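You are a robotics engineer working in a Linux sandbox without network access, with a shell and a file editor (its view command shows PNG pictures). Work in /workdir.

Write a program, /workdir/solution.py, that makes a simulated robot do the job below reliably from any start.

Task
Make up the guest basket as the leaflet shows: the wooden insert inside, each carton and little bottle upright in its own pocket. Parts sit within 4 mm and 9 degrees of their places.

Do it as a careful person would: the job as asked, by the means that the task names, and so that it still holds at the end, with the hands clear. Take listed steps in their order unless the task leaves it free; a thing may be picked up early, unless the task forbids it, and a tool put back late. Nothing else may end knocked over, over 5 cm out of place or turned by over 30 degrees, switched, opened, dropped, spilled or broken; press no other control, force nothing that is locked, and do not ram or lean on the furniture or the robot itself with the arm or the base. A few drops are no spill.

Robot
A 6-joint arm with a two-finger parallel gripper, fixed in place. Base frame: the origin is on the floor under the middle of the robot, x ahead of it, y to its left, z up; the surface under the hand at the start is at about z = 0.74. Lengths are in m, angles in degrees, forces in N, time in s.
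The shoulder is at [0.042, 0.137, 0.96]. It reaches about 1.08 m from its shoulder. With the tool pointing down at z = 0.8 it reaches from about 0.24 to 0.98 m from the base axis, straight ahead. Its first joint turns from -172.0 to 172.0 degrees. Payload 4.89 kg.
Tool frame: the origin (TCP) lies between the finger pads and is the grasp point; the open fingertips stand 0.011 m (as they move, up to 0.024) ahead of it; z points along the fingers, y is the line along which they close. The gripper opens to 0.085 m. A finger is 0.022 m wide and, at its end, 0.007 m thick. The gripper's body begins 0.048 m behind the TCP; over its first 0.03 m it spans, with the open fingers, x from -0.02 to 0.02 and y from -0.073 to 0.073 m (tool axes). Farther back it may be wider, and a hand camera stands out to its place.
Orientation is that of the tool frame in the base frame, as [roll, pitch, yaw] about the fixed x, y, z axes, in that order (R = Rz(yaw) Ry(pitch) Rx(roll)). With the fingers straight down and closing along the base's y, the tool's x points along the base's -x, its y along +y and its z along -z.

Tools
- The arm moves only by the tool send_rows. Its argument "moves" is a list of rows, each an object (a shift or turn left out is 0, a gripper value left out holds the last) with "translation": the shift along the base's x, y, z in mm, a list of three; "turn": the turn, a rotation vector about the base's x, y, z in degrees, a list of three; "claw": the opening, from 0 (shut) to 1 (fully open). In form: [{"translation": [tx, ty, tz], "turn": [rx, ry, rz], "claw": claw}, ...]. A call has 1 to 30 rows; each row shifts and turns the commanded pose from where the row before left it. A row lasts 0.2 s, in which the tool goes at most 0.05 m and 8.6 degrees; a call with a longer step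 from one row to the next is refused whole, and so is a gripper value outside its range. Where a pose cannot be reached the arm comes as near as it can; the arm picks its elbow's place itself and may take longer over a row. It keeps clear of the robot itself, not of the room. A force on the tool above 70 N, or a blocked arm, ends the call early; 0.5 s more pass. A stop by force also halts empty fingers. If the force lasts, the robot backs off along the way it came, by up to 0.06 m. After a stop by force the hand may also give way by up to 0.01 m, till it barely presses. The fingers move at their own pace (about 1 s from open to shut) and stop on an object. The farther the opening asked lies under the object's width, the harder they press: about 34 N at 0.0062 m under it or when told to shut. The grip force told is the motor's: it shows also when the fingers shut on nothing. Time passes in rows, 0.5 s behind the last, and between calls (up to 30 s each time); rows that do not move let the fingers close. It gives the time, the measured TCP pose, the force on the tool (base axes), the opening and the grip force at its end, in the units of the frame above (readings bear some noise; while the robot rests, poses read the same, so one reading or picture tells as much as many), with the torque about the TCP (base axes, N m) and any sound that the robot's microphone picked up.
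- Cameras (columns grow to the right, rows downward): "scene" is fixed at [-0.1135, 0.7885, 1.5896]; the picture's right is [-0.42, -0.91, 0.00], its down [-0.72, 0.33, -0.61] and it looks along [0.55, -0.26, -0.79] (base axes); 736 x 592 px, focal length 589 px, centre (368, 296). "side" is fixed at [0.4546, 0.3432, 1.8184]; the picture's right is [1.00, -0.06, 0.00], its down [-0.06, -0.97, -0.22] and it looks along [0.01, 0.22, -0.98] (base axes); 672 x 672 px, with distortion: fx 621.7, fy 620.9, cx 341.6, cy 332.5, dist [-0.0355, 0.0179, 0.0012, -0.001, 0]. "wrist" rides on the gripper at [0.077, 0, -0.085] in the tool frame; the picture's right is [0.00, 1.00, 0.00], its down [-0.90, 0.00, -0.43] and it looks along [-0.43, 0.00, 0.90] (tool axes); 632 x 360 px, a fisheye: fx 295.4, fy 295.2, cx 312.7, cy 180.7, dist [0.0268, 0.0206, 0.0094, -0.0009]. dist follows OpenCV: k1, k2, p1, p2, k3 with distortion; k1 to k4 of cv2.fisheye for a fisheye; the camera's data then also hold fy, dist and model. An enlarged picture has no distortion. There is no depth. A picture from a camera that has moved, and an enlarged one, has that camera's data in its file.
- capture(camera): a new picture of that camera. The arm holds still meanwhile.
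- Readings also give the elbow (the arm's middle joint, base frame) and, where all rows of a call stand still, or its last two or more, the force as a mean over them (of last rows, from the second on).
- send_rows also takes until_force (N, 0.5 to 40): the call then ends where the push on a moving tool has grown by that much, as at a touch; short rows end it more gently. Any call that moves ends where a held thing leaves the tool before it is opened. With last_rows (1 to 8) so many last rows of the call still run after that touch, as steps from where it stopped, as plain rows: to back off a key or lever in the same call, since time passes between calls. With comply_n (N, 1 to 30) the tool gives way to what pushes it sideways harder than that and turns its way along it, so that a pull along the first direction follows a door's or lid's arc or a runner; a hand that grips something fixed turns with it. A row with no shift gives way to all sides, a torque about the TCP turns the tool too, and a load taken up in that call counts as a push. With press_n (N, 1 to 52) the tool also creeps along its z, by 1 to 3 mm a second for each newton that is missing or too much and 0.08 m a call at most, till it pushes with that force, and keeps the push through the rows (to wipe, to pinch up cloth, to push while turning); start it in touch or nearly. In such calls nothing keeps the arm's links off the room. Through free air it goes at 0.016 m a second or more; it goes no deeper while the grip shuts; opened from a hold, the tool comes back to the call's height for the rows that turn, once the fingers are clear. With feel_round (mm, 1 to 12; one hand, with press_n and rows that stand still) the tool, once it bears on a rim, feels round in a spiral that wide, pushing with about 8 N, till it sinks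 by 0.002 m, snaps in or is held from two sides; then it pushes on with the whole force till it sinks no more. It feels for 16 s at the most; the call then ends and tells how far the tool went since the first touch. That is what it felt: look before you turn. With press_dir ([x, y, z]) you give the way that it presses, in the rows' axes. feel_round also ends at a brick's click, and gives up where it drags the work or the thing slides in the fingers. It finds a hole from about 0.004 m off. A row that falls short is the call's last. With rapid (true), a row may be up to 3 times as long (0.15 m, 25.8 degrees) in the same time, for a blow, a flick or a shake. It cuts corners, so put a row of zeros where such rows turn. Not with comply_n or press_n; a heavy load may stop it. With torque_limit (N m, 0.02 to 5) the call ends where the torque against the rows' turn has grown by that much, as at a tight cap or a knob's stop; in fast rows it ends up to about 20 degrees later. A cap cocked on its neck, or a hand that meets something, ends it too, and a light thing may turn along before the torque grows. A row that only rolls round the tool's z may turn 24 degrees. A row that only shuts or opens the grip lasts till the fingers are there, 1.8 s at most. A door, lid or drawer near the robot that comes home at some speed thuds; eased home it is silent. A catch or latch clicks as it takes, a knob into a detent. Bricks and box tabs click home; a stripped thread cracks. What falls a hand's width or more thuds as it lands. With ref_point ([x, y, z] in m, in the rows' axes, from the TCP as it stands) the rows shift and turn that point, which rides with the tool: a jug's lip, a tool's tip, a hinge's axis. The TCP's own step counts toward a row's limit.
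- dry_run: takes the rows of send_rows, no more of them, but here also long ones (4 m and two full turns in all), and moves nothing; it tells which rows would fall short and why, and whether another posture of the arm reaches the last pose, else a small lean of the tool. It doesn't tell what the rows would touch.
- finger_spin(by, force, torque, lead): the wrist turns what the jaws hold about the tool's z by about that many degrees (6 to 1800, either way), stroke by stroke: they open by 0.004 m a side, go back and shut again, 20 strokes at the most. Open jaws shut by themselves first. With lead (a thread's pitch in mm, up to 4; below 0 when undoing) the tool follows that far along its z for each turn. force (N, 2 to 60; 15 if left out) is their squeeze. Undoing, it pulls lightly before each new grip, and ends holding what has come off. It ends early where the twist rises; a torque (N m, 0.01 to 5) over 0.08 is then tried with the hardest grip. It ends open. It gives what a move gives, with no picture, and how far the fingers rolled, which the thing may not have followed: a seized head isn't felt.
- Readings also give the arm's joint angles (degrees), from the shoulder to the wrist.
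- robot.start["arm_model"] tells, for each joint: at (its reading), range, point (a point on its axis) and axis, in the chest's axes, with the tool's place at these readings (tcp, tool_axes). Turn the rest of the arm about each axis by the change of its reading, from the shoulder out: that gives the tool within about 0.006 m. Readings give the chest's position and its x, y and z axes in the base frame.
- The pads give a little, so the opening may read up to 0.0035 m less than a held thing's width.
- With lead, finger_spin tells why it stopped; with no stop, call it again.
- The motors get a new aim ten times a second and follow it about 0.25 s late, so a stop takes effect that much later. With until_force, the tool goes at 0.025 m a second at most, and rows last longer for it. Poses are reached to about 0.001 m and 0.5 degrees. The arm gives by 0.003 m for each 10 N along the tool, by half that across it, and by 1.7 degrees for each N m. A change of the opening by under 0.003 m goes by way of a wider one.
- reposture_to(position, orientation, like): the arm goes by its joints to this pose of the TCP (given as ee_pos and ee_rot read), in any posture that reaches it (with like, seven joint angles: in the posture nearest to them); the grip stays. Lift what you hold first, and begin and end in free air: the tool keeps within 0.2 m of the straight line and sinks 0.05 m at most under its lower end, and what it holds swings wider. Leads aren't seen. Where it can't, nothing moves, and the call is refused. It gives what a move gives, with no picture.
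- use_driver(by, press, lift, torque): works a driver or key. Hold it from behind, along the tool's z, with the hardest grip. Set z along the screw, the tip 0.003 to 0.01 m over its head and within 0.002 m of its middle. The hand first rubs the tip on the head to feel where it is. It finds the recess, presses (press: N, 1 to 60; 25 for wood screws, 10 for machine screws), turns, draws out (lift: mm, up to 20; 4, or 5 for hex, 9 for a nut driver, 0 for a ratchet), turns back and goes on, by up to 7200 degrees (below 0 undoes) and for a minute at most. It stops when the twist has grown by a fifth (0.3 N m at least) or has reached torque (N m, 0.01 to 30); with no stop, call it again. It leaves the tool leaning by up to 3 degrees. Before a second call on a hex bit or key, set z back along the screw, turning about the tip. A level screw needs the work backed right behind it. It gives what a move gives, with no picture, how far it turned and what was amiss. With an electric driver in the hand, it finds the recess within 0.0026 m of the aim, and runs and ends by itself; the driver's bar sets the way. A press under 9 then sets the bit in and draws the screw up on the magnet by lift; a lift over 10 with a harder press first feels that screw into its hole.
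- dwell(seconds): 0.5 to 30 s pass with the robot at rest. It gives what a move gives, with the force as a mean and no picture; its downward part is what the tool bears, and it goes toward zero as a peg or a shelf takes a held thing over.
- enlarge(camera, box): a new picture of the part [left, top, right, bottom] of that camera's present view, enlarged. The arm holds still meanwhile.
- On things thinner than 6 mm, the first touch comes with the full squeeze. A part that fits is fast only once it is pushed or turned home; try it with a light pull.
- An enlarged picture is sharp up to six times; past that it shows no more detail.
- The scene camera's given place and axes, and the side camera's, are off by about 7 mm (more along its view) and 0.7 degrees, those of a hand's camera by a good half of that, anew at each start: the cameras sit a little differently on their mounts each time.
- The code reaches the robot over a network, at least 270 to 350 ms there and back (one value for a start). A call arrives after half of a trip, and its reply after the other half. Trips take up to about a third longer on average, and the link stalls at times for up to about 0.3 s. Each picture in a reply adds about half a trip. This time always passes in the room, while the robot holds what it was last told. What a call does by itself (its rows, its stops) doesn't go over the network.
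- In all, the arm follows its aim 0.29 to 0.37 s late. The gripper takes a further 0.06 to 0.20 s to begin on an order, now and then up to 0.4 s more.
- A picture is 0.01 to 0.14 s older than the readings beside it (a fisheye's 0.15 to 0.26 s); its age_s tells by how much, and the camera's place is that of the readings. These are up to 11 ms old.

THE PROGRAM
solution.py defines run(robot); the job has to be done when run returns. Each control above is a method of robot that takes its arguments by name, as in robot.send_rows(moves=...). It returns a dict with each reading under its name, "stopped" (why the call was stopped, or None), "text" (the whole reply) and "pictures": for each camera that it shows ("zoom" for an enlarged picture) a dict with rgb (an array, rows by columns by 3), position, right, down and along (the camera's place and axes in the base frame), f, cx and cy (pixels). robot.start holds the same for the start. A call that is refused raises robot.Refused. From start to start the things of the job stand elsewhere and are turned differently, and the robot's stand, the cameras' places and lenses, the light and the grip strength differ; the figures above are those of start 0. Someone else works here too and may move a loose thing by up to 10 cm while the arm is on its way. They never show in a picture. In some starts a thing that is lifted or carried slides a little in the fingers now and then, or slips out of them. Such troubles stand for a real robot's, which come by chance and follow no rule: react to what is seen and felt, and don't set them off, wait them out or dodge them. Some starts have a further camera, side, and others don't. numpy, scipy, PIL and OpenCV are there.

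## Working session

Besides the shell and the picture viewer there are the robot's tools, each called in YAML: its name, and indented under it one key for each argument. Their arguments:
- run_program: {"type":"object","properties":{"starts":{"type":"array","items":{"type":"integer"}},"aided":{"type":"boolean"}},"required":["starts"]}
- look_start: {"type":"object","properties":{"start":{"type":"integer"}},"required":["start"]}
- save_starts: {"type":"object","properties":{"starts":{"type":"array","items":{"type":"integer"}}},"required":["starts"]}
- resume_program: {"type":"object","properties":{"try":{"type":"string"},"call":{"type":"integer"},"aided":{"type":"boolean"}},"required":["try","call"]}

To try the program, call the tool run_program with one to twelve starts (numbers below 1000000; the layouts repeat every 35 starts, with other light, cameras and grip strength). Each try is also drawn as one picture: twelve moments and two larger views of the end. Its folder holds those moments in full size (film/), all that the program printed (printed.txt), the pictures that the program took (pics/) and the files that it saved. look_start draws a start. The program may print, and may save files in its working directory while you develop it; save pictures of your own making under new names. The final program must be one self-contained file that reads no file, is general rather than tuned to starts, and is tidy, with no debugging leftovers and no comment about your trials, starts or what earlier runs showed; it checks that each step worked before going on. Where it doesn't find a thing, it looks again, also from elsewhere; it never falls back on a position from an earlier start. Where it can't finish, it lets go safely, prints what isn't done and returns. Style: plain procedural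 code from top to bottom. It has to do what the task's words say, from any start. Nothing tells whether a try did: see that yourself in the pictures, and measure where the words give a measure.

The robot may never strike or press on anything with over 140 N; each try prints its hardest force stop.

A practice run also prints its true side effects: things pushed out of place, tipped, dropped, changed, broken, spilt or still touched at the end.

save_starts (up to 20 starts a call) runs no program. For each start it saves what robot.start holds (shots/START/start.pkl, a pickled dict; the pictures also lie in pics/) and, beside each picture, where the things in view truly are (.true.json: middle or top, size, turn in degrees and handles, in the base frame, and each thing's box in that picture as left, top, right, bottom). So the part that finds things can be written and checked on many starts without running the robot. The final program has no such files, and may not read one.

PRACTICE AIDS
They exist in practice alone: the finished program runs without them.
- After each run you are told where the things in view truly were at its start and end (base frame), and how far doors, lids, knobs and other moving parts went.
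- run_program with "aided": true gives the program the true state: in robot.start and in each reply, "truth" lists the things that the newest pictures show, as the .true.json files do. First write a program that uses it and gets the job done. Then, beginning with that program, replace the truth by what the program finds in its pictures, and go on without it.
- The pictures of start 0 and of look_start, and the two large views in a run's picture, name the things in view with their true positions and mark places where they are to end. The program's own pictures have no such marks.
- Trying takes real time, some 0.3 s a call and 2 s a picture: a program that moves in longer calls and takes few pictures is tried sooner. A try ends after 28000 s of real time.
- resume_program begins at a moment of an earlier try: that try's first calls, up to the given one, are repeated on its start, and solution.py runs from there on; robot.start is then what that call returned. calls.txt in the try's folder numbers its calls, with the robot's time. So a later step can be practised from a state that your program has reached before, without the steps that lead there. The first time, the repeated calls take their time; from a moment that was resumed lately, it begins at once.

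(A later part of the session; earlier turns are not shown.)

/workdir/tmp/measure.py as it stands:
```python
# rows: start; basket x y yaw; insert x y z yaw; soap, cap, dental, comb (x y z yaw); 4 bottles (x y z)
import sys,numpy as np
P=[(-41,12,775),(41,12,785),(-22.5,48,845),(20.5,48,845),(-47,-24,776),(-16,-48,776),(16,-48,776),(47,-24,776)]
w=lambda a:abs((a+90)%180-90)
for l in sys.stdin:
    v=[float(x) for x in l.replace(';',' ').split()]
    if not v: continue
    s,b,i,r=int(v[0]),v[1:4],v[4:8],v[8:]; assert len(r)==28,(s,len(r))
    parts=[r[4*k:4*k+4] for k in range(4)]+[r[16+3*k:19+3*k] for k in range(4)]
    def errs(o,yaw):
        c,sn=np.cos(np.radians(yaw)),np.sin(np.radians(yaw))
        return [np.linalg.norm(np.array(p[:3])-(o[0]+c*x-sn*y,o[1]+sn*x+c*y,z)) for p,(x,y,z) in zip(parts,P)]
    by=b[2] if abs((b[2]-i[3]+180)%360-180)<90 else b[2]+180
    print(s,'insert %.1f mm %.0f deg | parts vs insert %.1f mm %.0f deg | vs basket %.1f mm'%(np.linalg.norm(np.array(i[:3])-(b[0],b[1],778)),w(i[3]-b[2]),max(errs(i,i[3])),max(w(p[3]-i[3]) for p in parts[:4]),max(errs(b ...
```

View /workdir/tmp/a.jpg

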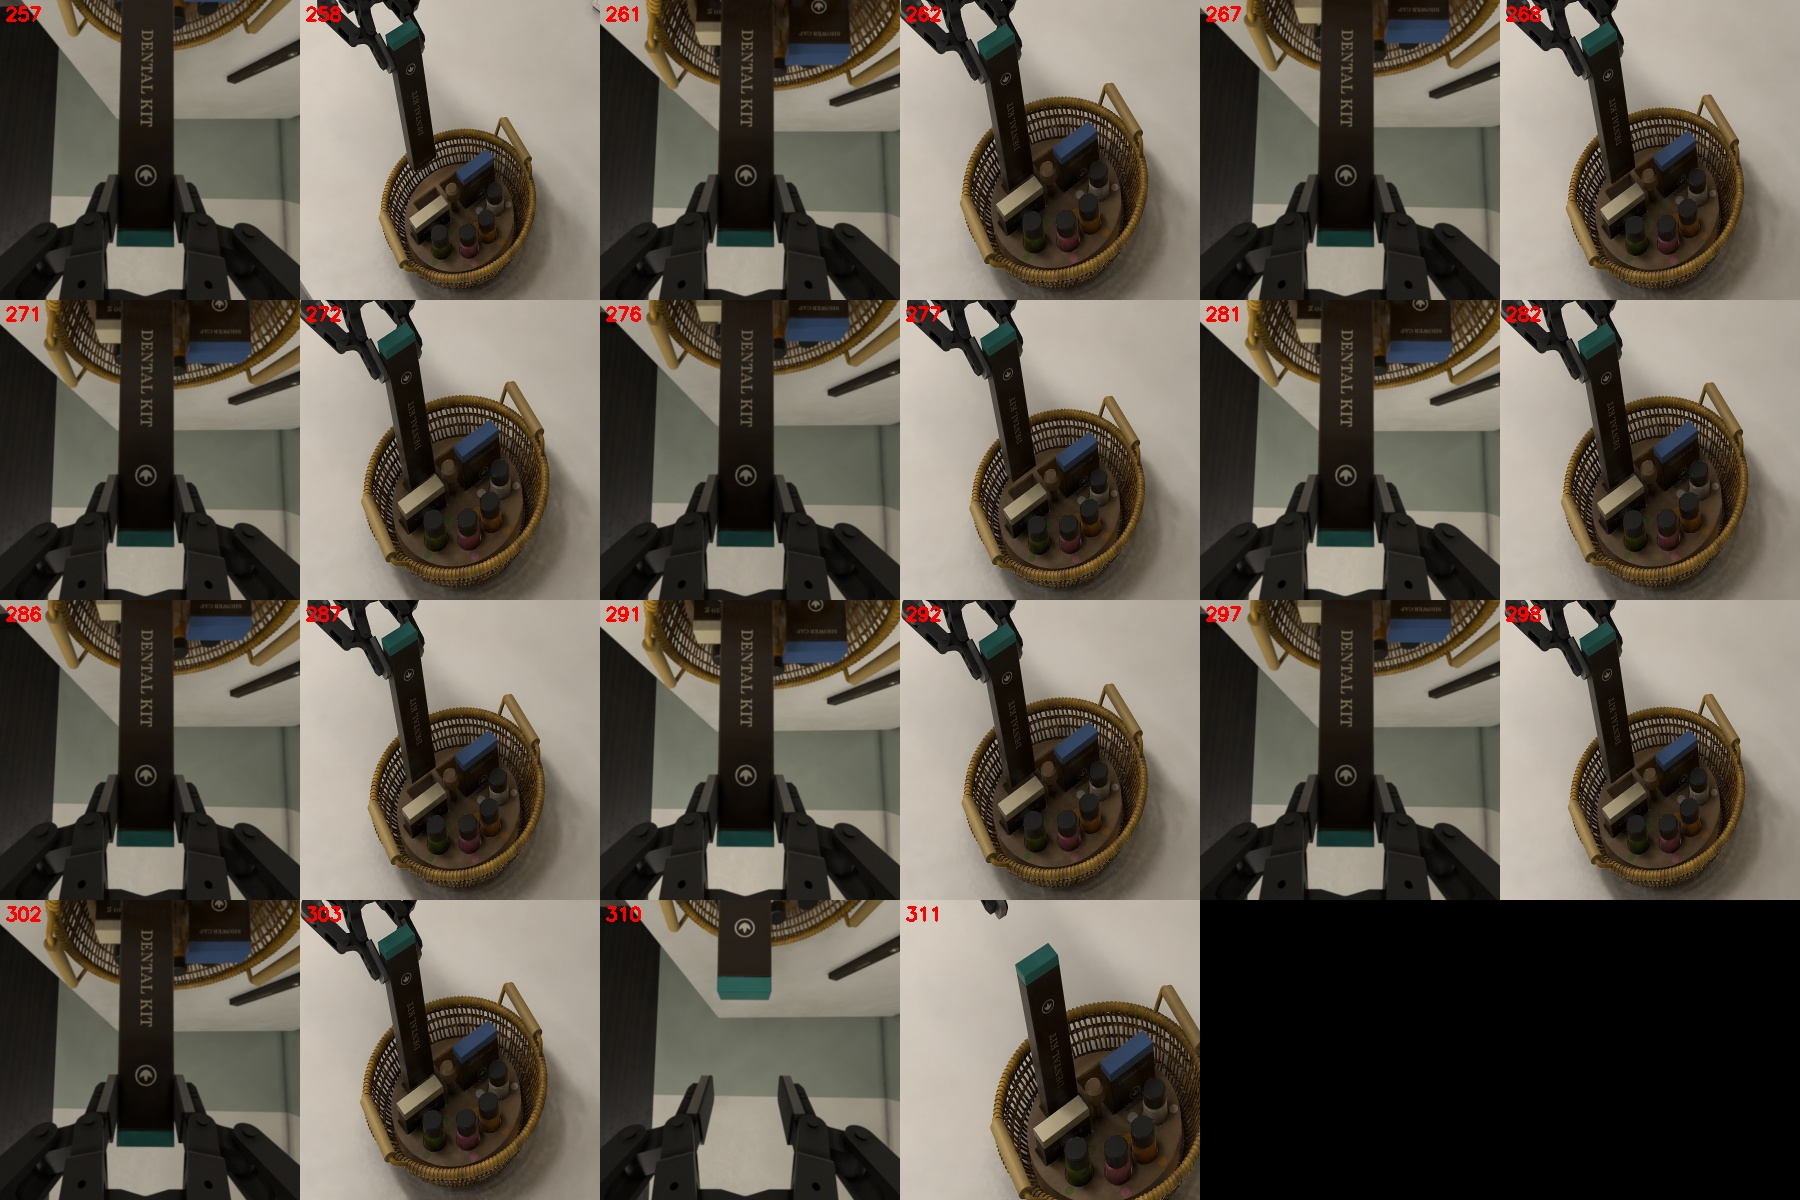

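View /workdir/tmp/s3.jpg

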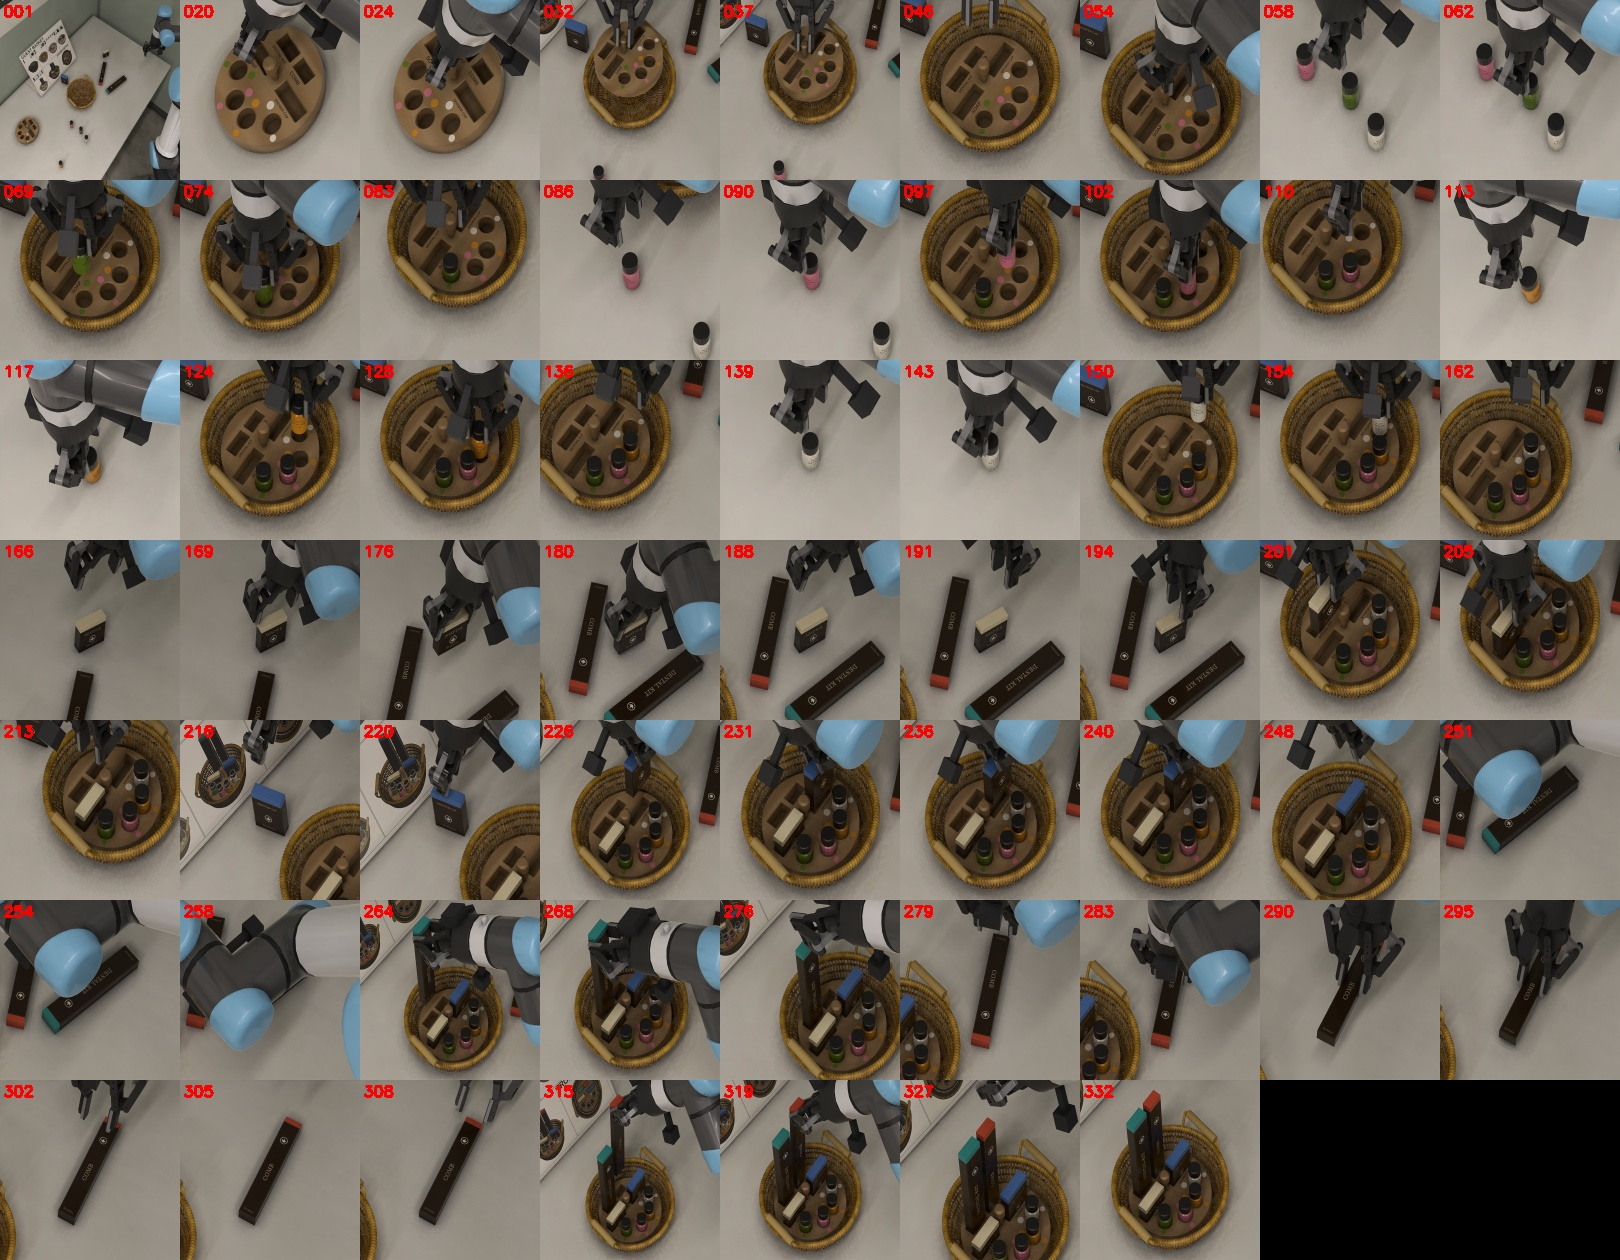

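View /workdir/tmp/s4.jpg

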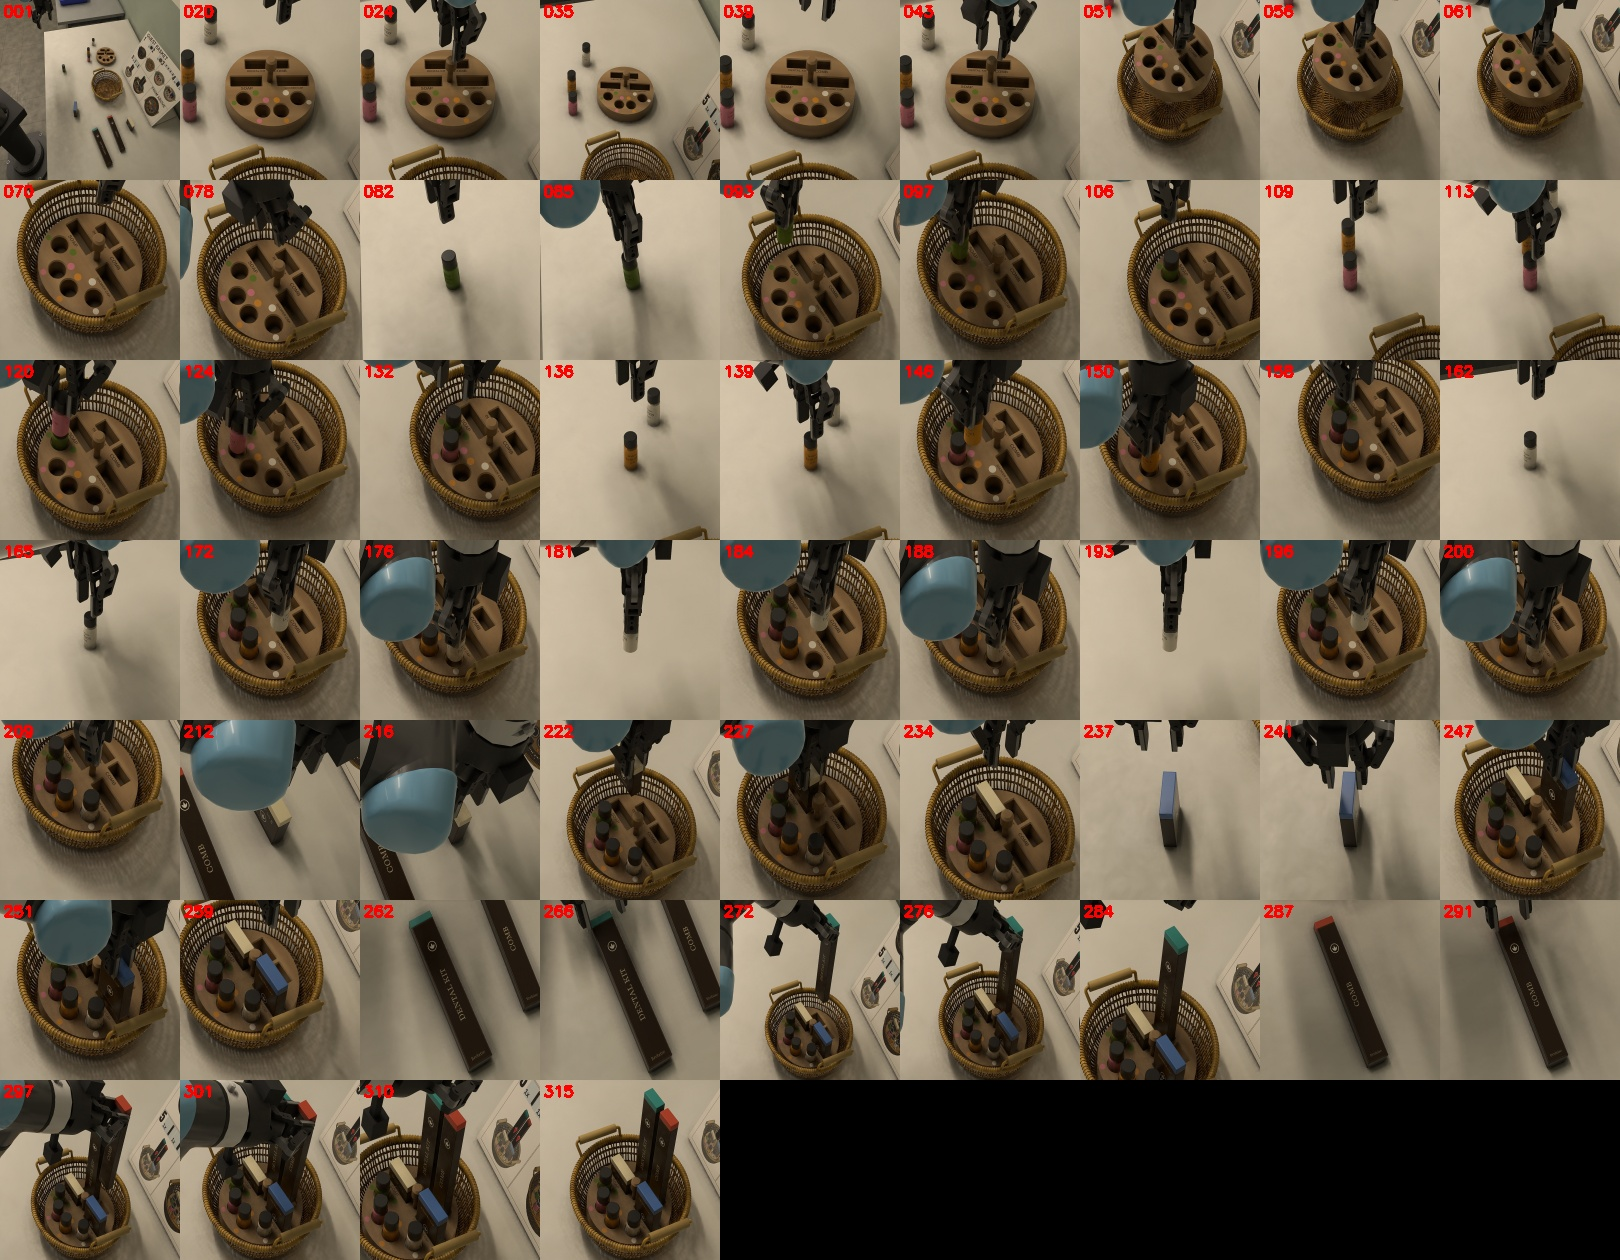

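run_program:
  starts: [1060,1061,1062,1063,1064,1065,1066,1067,1068,1069,1070,1071]

```text
start 1060: the program ran to its end; ended at 549 s after 261 calls; force stops 0; side effects: none; picture: runs/041_start1060/film.png
truly, at the start (base frame, m): guest basket middle [0.397, 0.441, 0.784], turned -139.0 degrees; wooden insert middle [0.307, 0.694, 0.773], turned 32.0 degrees; guest soap carton middle [0.536, 0.556, 0.766], turned 42.0 degrees; shower cap carton middle [0.574, 0.495, 0.776], turned -68.0 degrees; dental kit carton middle [0.535, 0.254, 0.748], turned 45.0 degrees; comb carton middle [0.67, 0.325, 0.748], turned 61.0 degrees; guest shampoo miniature middle [0.259, 0.548, 0.767], turned -49.0 degrees; guest conditioner miniature middle [0.053, 0.698, 0.767], turned 113.0 degrees; guest bath gel miniature middle [0.253, 0.868, 0.767], turned 31.0 degrees; guest lotion miniature middle [0.197, 0.581, 0.767], turned 157.0 degrees
truly, at the end (base frame, m): guest basket middle [0.397, 0.441, 0.784], turned -139.0 degrees; wooden insert middle [0.398, 0.441, 0.778], turned 40.0 degrees; guest soap carton middle [0.359, 0.424, 0.775], turned 40.0 degrees; shower cap carton middle [0.422, 0.477, 0.785], turned -140.0 degrees; dental kit carton middle [0.35, 0.463, 0.845], turned -140.0 degrees; comb carton middle [0.382, 0.491, 0.845], turned -140.0 degrees; guest shampoo miniature middle [0.378, 0.392, 0.776], turned -47.0 degrees; guest conditioner miniature middle [0.417, 0.395, 0.776], turned 53.0 degrees; guest bath gel miniature middle [0.441, 0.415, 0.776], turned -10.0 degrees; guest lotion miniature middle [0.45, 0.453, 0.776], turned 151.0 degrees
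The guest basket is made up.

start 1061: the program ran to its end; ended at 515 s after 233 calls; force stops 0; side effects: none; picture: runs/041_start1061/film.png
truly, at the start (base frame, m): guest basket middle [0.312, 0.434, 0.784], turned -136.0 degrees; wooden insert middle [0.376, 0.773, 0.773], turned -45.0 degrees; guest soap carton middle [0.722, 0.422, 0.766], turned 112.0 degrees; shower cap carton middle [0.843, 0.606, 0.776], turned -87.0 degrees; dental kit carton middle [0.517, 0.3, 0.748], turned 14.0 degrees; comb carton middle [0.651, 0.353, 0.748], turned 61.0 degrees; guest shampoo miniature middle [0.239, 0.593, 0.767], turned -101.0 degrees; guest conditioner miniature middle [0.535, 0.592, 0.767], turned 163.0 degrees; guest bath gel miniature middle [0.155, 0.693, 0.767], turned -114.0 degrees; guest lotion miniature middle [0.509, 0.666, 0.767], turned -36.0 degrees
truly, at the end (base frame, m): guest basket middle [0.313, 0.434, 0.784], turned -136.0 degrees; wooden insert middle [0.313, 0.433, 0.778], turned 44.0 degrees; guest soap carton middle [0.275, 0.414, 0.775], turned 44.0 degrees; shower cap carton middle [0.333, 0.47, 0.785], turned 44.0 degrees; dental kit carton middle [0.264, 0.452, 0.845], turned -136.0 degrees; comb carton middle [0.294, 0.481, 0.845], turned 44.0 degrees; guest shampoo miniature middle [0.296, 0.384, 0.776], turned -101.0 degrees; guest conditioner miniature middle [0.335, 0.388, 0.776], turned 156.0 degrees; guest bath gel miniature middle [0.358, 0.41, 0.776], turned -143.0 degrees; guest lotion miniature middle [0.364, 0.449, 0.776], turned -38.0 degrees
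The guest basket is made up.

start 1062: the program ran to its end; ended at 531 s after 243 calls; force stops 0; side effects: none; picture: runs/041_start1062/film.png
truly, at the start (base frame, m): guest basket middle [0.582, 0.536, 0.784], turned -134.0 degrees; wooden insert middle [0.488, 0.754, 0.773], turned -47.0 degrees; guest soap carton middle [0.727, 0.178, 0.766], turned -131.0 degrees; shower cap carton middle [0.564, 0.327, 0.776], turned -65.0 degrees; dental kit carton middle [0.731, 0.298, 0.748], turned 42.0 degrees; comb carton middle [0.789, 0.335, 0.748], turned 46.0 degrees; guest shampoo miniature middle [0.377, 0.682, 0.767], turned -11.0 degrees; guest conditioner miniature middle [0.39, 0.466, 0.767], turned -100.0 degrees; guest bath gel miniature middle [0.317, 0.674, 0.767], turned 139.0 degrees; guest lotion miniature middle [0.493, 0.91, 0.767], turned 119.0 degrees
truly, at the end (base frame, m): guest basket middle [0.582, 0.536, 0.784], turned -134.0 degrees; wooden insert middle [0.582, 0.536, 0.778], turned -135.0 degrees; guest soap carton middle [0.619, 0.557, 0.775], turned -135.0 degrees; shower cap carton middle [0.561, 0.499, 0.785], turned 45.0 degrees; dental kit carton middle [0.632, 0.518, 0.845], turned 45.0 degrees; comb carton middle [0.602, 0.488, 0.845], turned 45.0 degrees; guest shampoo miniature middle [0.597, 0.587, 0.776], turned -5.0 degrees; guest conditioner miniature middle [0.56, 0.581, 0.776], turned -100.0 degrees; guest bath gel miniature middle [0.537, 0.559, 0.776], turned 132.0 degrees; guest lotion miniature middle [0.532, 0.52, 0.776], turned -35.0 degrees
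The guest basket is made up.

start 1063: the program ran to its end; ended at 552 s after 260 calls; force stops 0; side effects: none; picture: runs/041_start1063/film.png
truly, at the start (base frame, m): guest basket middle [0.391, 0.586, 0.784], turned -43.0 degrees; wooden insert middle [0.283, 0.804, 0.773], turned -134.0 degrees; guest soap carton middle [0.693, 0.534, 0.766], turned -127.0 degrees; shower cap carton middle [0.644, 0.618, 0.776], turned -47.0 degrees; dental kit carton middle [0.468, 0.305, 0.748], turned 33.0 degrees; comb carton middle [0.63, 0.414, 0.748], turned 27.0 degrees; guest shampoo miniature middle [0.176, 0.93, 0.767], turned -39.0 degrees; guest conditioner miniature middle [0.06, 0.714, 0.767], turned 147.0 degrees; guest bath gel miniature middle [0.09, 0.79, 0.767], turned 37.0 degrees; guest lotion miniature middle [0.227, 0.91, 0.767], turned 80.0 degrees
truly, at the end (base frame, m): guest basket middle [0.391, 0.586, 0.784], turned -43.0 degrees; wooden insert middle [0.391, 0.587, 0.778], turned -43.0 degrees; guest soap carton middle [0.37, 0.623, 0.775], turned -43.0 degrees; shower cap carton middle [0.43, 0.567, 0.785], turned -43.0 degrees; dental kit carton middle [0.407, 0.637, 0.845], turned -43.0 degrees; comb carton middle [0.438, 0.608, 0.845], turned -43.0 degrees; guest shampoo miniature middle [0.339, 0.601, 0.776], turned -41.0 degrees; guest conditioner miniature middle [0.346, 0.562, 0.776], turned 136.0 degrees; guest bath gel miniature middle [0.37, 0.54, 0.776], turned 81.0 degrees; guest lotion miniature middle [0.409, 0.538, 0.776], turned 11.0 degrees
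The guest basket is made up.

start 1064: the program ran to its end; ended at 577 s after 267 calls; force stops 0; side effects: none; picture: runs/041_start1064/film.png
truly, at the start (base frame, m): guest basket middle [0.469, 0.508, 0.784], turned -135.0 degrees; wooden insert middle [0.291, 0.703, 0.773], turned -67.0 degrees; guest soap carton middle [0.592, 0.645, 0.766], turned -93.0 degrees; shower cap carton middle [0.712, 0.541, 0.776], turned 108.0 degrees; dental kit carton middle [0.607, 0.261, 0.748], turned 29.0 degrees; comb carton middle [0.68, 0.41, 0.748], turned 73.0 degrees; guest shampoo miniature middle [0.176, 0.624, 0.767], turned -131.0 degrees; guest conditioner miniature middle [0.273, 0.414, 0.767], turned 119.0 degrees; guest bath gel miniature middle [0.387, 0.356, 0.767], turned -149.0 degrees; guest lotion miniature middle [0.142, 0.765, 0.767], turned -28.0 degrees
truly, at the end (base frame, m): guest basket middle [0.469, 0.509, 0.784], turned -135.0 degrees; wooden insert middle [0.469, 0.509, 0.778], turned -136.0 degrees; guest soap carton middle [0.507, 0.529, 0.775], turned 44.0 degrees; shower cap carton middle [0.448, 0.472, 0.785], turned 44.0 degrees; dental kit carton middle [0.519, 0.49, 0.845], turned 44.0 degrees; comb carton middle [0.488, 0.461, 0.845], turned -136.0 degrees; guest shampoo miniature middle [0.486, 0.56, 0.776], turned -135.0 degrees; guest conditioner miniature middle [0.448, 0.555, 0.776], turned 113.0 degrees; guest bath gel miniature middle [0.424, 0.533, 0.776], turned -142.0 degrees; guest lotion miniature middle [0.419, 0.494, 0.776], turned -29.0 degrees
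The guest basket is made up.

start 1065: the program ran to its end; ended at 545 s after 256 calls; force stops 0; side effects: none; picture: runs/041_start1065/film.png
truly, at the start (base frame, m): guest basket middle [0.552, 0.544, 0.784], turned 46.0 degrees; wooden insert middle [0.399, 0.764, 0.773], turned -33.0 degrees; guest soap carton middle [0.752, 0.569, 0.766], turned -29.0 degrees; shower cap carton middle [0.805, 0.404, 0.776], turned 50.0 degrees; dental kit carton middle [0.656, 0.251, 0.748], turned 73.0 degrees; comb carton middle [0.737, 0.361, 0.748], turned 48.0 degrees; guest shampoo miniature middle [0.317, 0.56, 0.767], turned 9.0 degrees; guest conditioner miniature middle [0.187, 0.797, 0.767], turned 64.0 degrees; guest bath gel miniature middle [0.346, 0.618, 0.767], turned -126.0 degrees; guest lotion miniature middle [0.199, 0.651, 0.767], turned 165.0 degrees
truly, at the end (base frame, m): guest basket middle [0.552, 0.544, 0.784], turned 46.0 degrees; wooden insert middle [0.552, 0.544, 0.778], turned -134.0 degrees; guest soap carton middle [0.589, 0.565, 0.775], turned 46.0 degrees; shower cap carton middle [0.532, 0.507, 0.785], turned 46.0 degrees; dental kit carton middle [0.602, 0.527, 0.845], turned 46.0 degrees; comb carton middle [0.573, 0.497, 0.845], turned -134.0 degrees; guest shampoo miniature middle [0.568, 0.595, 0.776], turned 6.0 degrees; guest conditioner miniature middle [0.529, 0.589, 0.776], turned 30.0 degrees; guest bath gel miniature middle [0.506, 0.566, 0.776], turned -128.0 degrees; guest lotion miniature middle [0.502, 0.527, 0.776], turned 167.0 degrees
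The guest basket is made up.

start 1066: the program ran to its end; ended at 485 s after 233 calls; force stops 0; side effects: none; picture: runs/041_start1066/film.png
truly, at the start (base frame, m): guest basket middle [0.609, 0.583, 0.784], turned 43.0 degrees; wooden insert middle [0.432, 0.863, 0.773], turned 31.0 degrees; guest soap carton middle [0.792, 0.448, 0.766], turned -121.0 degrees; shower cap carton middle [0.886, 0.445, 0.776], turned 70.0 degrees; dental kit carton middle [0.646, 0.288, 0.748], turned 71.0 degrees; comb carton middle [0.739, 0.384, 0.748], turned 41.0 degrees; guest shampoo miniature middle [0.32, 0.727, 0.767], turned -137.0 degrees; guest conditioner miniature middle [0.228, 0.859, 0.767], turned 159.0 degrees; guest bath gel miniature middle [0.412, 0.596, 0.767], turned -102.0 degrees; guest lotion miniature middle [0.45, 0.648, 0.767], turned 65.0 degrees
truly, at the end (base frame, m): guest basket middle [0.609, 0.584, 0.784], turned 43.0 degrees; wooden insert middle [0.61, 0.584, 0.778], turned 42.0 degrees; guest soap carton middle [0.57, 0.566, 0.775], turned -138.0 degrees; shower cap carton middle [0.632, 0.621, 0.785], turned 42.0 degrees; dental kit carton middle [0.561, 0.604, 0.845], turned -138.0 degrees; comb carton middle [0.593, 0.633, 0.845], turned 43.0 degrees; guest shampoo miniature middle [0.591, 0.534, 0.776], turned -136.0 degrees; guest conditioner miniature middle [0.63, 0.538, 0.776], turned 124.0 degrees; guest bath gel miniature middle [0.653, 0.559, 0.776], turned -101.0 degrees; guest lotion miniature middle [0.661, 0.598, 0.776], turned 67.0 degrees
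The guest basket is made up.

start 1067: the program ran to its end; ended at 547 s after 256 calls; force stops 0; side effects: none; picture: runs/041_start1067/film.png
truly, at the start (base frame, m): guest basket middle [0.551, 0.542, 0.784], turned -45.0 degrees; wooden insert middle [0.128, 0.782, 0.773], turned 60.0 degrees; guest soap carton middle [0.604, 0.726, 0.766], turned -71.0 degrees; shower cap carton middle [0.829, 0.476, 0.776], turned 36.0 degrees; dental kit carton middle [0.614, 0.255, 0.748], turned 72.0 degrees; comb carton middle [0.719, 0.341, 0.748], turned 41.0 degrees; guest shampoo miniature middle [0.442, 0.679, 0.767], turned -64.0 degrees; guest conditioner miniature middle [0.377, 0.775, 0.767], turned -29.0 degrees; guest bath gel miniature middle [0.461, 0.379, 0.767], turned 55.0 degrees; guest lotion miniature middle [0.321, 0.61, 0.767], turned 53.0 degrees
truly, at the end (base frame, m): guest basket middle [0.551, 0.543, 0.784], turned -45.0 degrees; wooden insert middle [0.551, 0.542, 0.778], turned -45.0 degrees; guest soap carton middle [0.531, 0.579, 0.775], turned -45.0 degrees; shower cap carton middle [0.589, 0.521, 0.785], turned -46.0 degrees; dental kit carton middle [0.569, 0.592, 0.845], turned -45.0 degrees; comb carton middle [0.598, 0.561, 0.845], turned -45.0 degrees; guest shampoo miniature middle [0.501, 0.558, 0.776], turned -58.0 degrees; guest conditioner miniature middle [0.505, 0.52, 0.776], turned -30.0 degrees; guest bath gel miniature middle [0.529, 0.497, 0.776], turned -6.0 degrees; guest lotion miniature middle [0.566, 0.492, 0.776], turned -8.0 degrees; leaflet middle [0.771, 0.77, 0.873], turned -45.0 degrees
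The guest basket is made up.

start 1068: the program ran to its end; ended at 554 s after 260 calls; force stops 0; side effects: none; picture: runs/041_start1068/film.png
truly, at the start (base frame, m): guest basket middle [0.503, 0.704, 0.784], turned -42.0 degrees; wooden insert middle [0.364, 0.909, 0.773], turned -45.0 degrees; guest soap carton middle [0.731, 0.553, 0.766], turned 6.0 degrees; shower cap carton middle [0.617, 0.355, 0.776], turned 65.0 degrees; dental kit carton middle [0.623, 0.469, 0.748], turned 49.0 degrees; comb carton middle [0.671, 0.512, 0.748], turned 48.0 degrees; guest shampoo miniature middle [0.208, 0.735, 0.767], turned 23.0 degrees; guest conditioner miniature middle [0.205, 0.904, 0.767], turned 87.0 degrees; guest bath gel miniature middle [0.359, 0.589, 0.767], turned 18.0 degrees; guest lotion miniature middle [0.289, 0.739, 0.767], turned -74.0 degrees
truly, at the end (base frame, m): guest basket middle [0.504, 0.703, 0.784], turned -42.0 degrees; wooden insert middle [0.504, 0.704, 0.778], turned -43.0 degrees; guest soap carton middle [0.482, 0.74, 0.775], turned -43.0 degrees; shower cap carton middle [0.542, 0.685, 0.785], turned -42.0 degrees; dental kit carton middle [0.52, 0.755, 0.845], turned -43.0 degrees; comb carton middle [0.551, 0.726, 0.845], turned -43.0 degrees; guest shampoo miniature middle [0.454, 0.719, 0.776], turned 60.0 degrees; guest conditioner miniature middle [0.46, 0.679, 0.776], turned 92.0 degrees; guest bath gel miniature middle [0.484, 0.658, 0.776], turned -53.0 degrees; guest lotion miniature middle [0.523, 0.654, 0.776], turned -142.0 degrees; leaflet middle [0.609, 0.986, 0.873], turned -35.0 degrees
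The guest basket is made up.

start 1069: the program ran to its end; ended at 606 s after 284 calls; force stops 0; side effects: none; picture: runs/041_start1069/film.png
truly, at the start (base frame, m): guest basket middle [0.355, 0.539, 0.784], turned -135.0 degrees; wooden insert middle [0.161, 0.866, 0.773], turned 80.0 degrees; guest soap carton middle [0.818, 0.599, 0.766], turned 26.0 degrees; shower cap carton middle [0.498, 0.346, 0.776], turned -148.0 degrees; dental kit carton middle [0.55, 0.401, 0.748], turned 49.0 degrees; comb carton middle [0.69, 0.491, 0.748], turned 29.0 degrees; guest shampoo miniature middle [0.435, 0.726, 0.767], turned 23.0 degrees; guest conditioner miniature middle [0.182, 0.623, 0.767], turned -175.0 degrees; guest bath gel miniature middle [0.239, 0.704, 0.767], turned -132.0 degrees; guest lotion miniature middle [0.108, 0.528, 0.767], turned 118.0 degrees
truly, at the end (base frame, m): guest basket middle [0.355, 0.539, 0.784], turned -135.0 degrees; wooden insert middle [0.355, 0.539, 0.778], turned 44.0 degrees; guest soap carton middle [0.318, 0.519, 0.775], turned 44.0 degrees; shower cap carton middle [0.376, 0.576, 0.785], turned -136.0 degrees; dental kit carton middle [0.305, 0.558, 0.845], turned -136.0 degrees; comb carton middle [0.335, 0.588, 0.845], turned -136.0 degrees; guest shampoo miniature middle [0.338, 0.489, 0.776], turned 21.0 degrees; guest conditioner miniature middle [0.377, 0.494, 0.776], turned 146.0 degrees; guest bath gel miniature middle [0.4, 0.515, 0.776], turned -160.0 degrees; guest lotion miniature middle [0.406, 0.555, 0.776], turned 123.0 degrees
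The guest basket is made up.

start 1070: the program ran to its end; ended at 500 s after 232 calls; force stops 0; side effects: none; picture: runs/041_start1070/film.png
truly, at the start (base frame, m): guest basket middle [0.306, 0.471, 0.784], turned 128.0 degrees; wooden insert middle [0.369, 0.784, 0.773], turned 114.0 degrees; guest soap carton middle [0.739, 0.546, 0.766], turned 25.0 degrees; shower cap carton middle [0.427, 0.268, 0.776], turned -124.0 degrees; dental kit carton middle [0.537, 0.319, 0.748], turned 48.0 degrees; comb carton middle [0.682, 0.448, 0.748], turned 43.0 degrees; guest shampoo miniature middle [0.195, 0.749, 0.767], turned 71.0 degrees; guest conditioner miniature middle [0.145, 0.587, 0.767], turned 58.0 degrees; guest bath gel miniature middle [0.424, 0.338, 0.767], turned 38.0 degrees; guest lotion miniature middle [0.157, 0.831, 0.767], turned 60.0 degrees
truly, at the end (base frame, m): guest basket middle [0.306, 0.471, 0.784], turned 128.0 degrees; wooden insert middle [0.305, 0.471, 0.778], turned -53.0 degrees; guest soap carton middle [0.29, 0.511, 0.775], turned 127.0 degrees; shower cap carton middle [0.34, 0.446, 0.785], turned -53.0 degrees; dental kit carton middle [0.33, 0.519, 0.845], turned -53.0 degrees; comb carton middle [0.354, 0.484, 0.845], turned 127.0 degrees; guest shampoo miniature middle [0.258, 0.494, 0.776], turned 79.0 degrees; guest conditioner miniature middle [0.257, 0.455, 0.776], turned 64.0 degrees; guest bath gel miniature middle [0.277, 0.43, 0.776], turned 57.0 degrees; guest lotion miniature middle [0.314, 0.42, 0.776], turned -26.0 degrees
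The guest basket is made up.

start 1071: the program ran to its end; ended at 551 s after 257 calls; force stops 0; side effects: none; picture: runs/041_start1071/film.png
truly, at the start (base frame, m): guest basket middle [0.528, 0.662, 0.784], turned 26.0 degrees; wooden insert middle [0.41, 0.904, 0.773], turned -52.0 degrees; guest soap carton middle [0.736, 0.588, 0.766], turned -156.0 degrees; shower cap carton middle [0.974, 0.529, 0.776], turned 13.0 degrees; dental kit carton middle [0.606, 0.351, 0.748], turned 31.0 degrees; comb carton middle [0.771, 0.449, 0.748], turned 83.0 degrees; guest shampoo miniature middle [0.294, 0.599, 0.767], turned -101.0 degrees; guest conditioner miniature middle [0.246, 0.926, 0.767], turned -83.0 degrees; guest bath gel miniature middle [0.264, 0.682, 0.767], turned 141.0 degrees; guest lotion miniature middle [0.203, 0.779, 0.767], turned -36.0 degrees
truly, at the end (base frame, m): guest basket middle [0.528, 0.662, 0.784], turned 26.0 degrees; wooden insert middle [0.529, 0.662, 0.778], turned 25.0 degrees; guest soap carton middle [0.487, 0.655, 0.775], turned 25.0 degrees; shower cap carton middle [0.561, 0.691, 0.785], turned 25.0 degrees; dental kit carton middle [0.488, 0.695, 0.845], turned 25.0 degrees; comb carton middle [0.527, 0.713, 0.845], turned 25.0 degrees; guest shampoo miniature middle [0.497, 0.62, 0.776], turned -107.0 degrees; guest conditioner miniature middle [0.535, 0.612, 0.776], turned -148.0 degrees; guest bath gel miniature middle [0.564, 0.625, 0.776], turned 106.0 degrees; guest lotion miniature middle [0.582, 0.661, 0.776], turned -42.0 degrees
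The guest basket is made up.
```

```bash
cd /workdir && sync; python3 tmp/measure.py <<'E'
1060 397 441 -139; 398 441 778 40; 359 424 775 40; 422 477 785 -140; 350 463 845 -140; 382 491 845 -140; 378 392 776; 417 395 776; 441 415 776; 450 453 776
1061 313 434 -136; 313 433 778 44; 275 414 775 44; 333 470 785 44; 264 452 845 -136; 294 481 845 44; 296 384 776; 335 388 776; 358 410 776; 364 449 776
1062 582 536 -134; 582 536 778 -135; 619 557 775 -135; 561 499 785 45; 632 518 845 45; 602 488 845 45; 597 587 776; 560 581 776; 537 559 776; 532 520 776
1063 391 586 -43; 391 587 778 -43; 370 623 775 -43; 430 567 785 -43; 407 637 845 -43; 438 608 845 -43; 339 601 776; 346 562 776; 370 540 776; 409 538 776
1064 469 509 -135; 469 509 778 -136; 507 529 775 44; 448 472 785 44; 519 490 845 44; 488 461 845 -136; 486 560 776; 448 555 776; 424 533 776; 419 494 776
1065 552 544 46; 552 544 778 -134; 589 565 775 46; 532 507 785 46; 602 527 845 46; 573 497 845 -134; 568 595 776; 529 589 776; 506 566 776; 502 527 776
1066 609 584 43; 610 584 778 42; 570 566 775 -138; 632 621 785 42; 561 604 845 -138; 593 633 845 43; 591 534 776; 630 538 776; 653 559 776; 661 598 776
1067 551 543 -45; 551 542 778 -45; 531 579 775 -45; 589 521 785 -46; 569 592 845 -45; 598 561 845 -45; 501 558 776; 505 520 776; 529 497 776; 566 492 776
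1068 504 703 -42; 504 704 778 -43; 482 740 775 -43; 542 685 785 -42; 520 755 845 -43; 551 726 845 -43; 454 719 776; 460 679 776; 484 658 776; 523 654 776
1069 355 539 -135; 355 539 778 44; 318 519 775 44; 376 576 785 -136; 305 558 845 -136; 335 588 845 -136; 338 489 776; 377 494 776; 400 515 776; 406 555 776
1070 306 471 128; 305 471 778 -53; 290 511 775 127; 340 446 785 -53; 330 519 845 -53; 354 484 845 127; 258 494 776; 257 455 776; 277 430 776; 314 420 776
1071 528 662 26; 529 662 778 25; 487 655 775 25; 561 691 785 25; 488 695 845 25; 527 713 845 25; 497 620 776; 535 612 776; 564 625 776; 582 661 776
E
```

```text
1060 insert 1.0 mm 1 deg | parts vs insert 1.1 mm 0 deg | vs basket 1.9 mm
1061 insert 1.0 mm 0 deg | parts vs insert 1.2 mm 0 deg | vs basket 1.8 mm
1062 insert 0.0 mm 1 deg | parts vs insert 1.5 mm 0 deg | vs basket 1.4 mm
1063 insert 1.0 mm 0 deg | parts vs insert 1.4 mm 0 deg | vs basket 1.6 mm
1064 insert 0.0 mm 1 deg | parts vs insert 1.1 mm 0 deg | vs basket 1.8 mm
1065 insert 0.0 mm 0 deg | parts vs insert 1.3 mm 0 deg | vs basket 1.3 mm
1066 insert 1.0 mm 1 deg | parts vs insert 1.6 mm 1 deg | vs basket 1.7 mm
1067 insert 1.0 mm 0 deg | parts vs insert 1.5 mm 1 deg | vs basket 2.0 mm
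1068 insert 1.0 mm 1 deg | parts vs insert 1.1 mm 1 deg | vs basket 2.6 mm
1069 insert 0.0 mm 1 deg | parts vs insert 1.4 mm 0 deg | vs basket 1.4 mm
1070 insert 1.0 mm 1 deg | parts vs insert 1.7 mm 0 deg | vs basket 2.5 mm
1071 insert 1.0 mm 1 deg | parts vs insert 1.2 mm 0 deg | vs basket 2.0 mm
```

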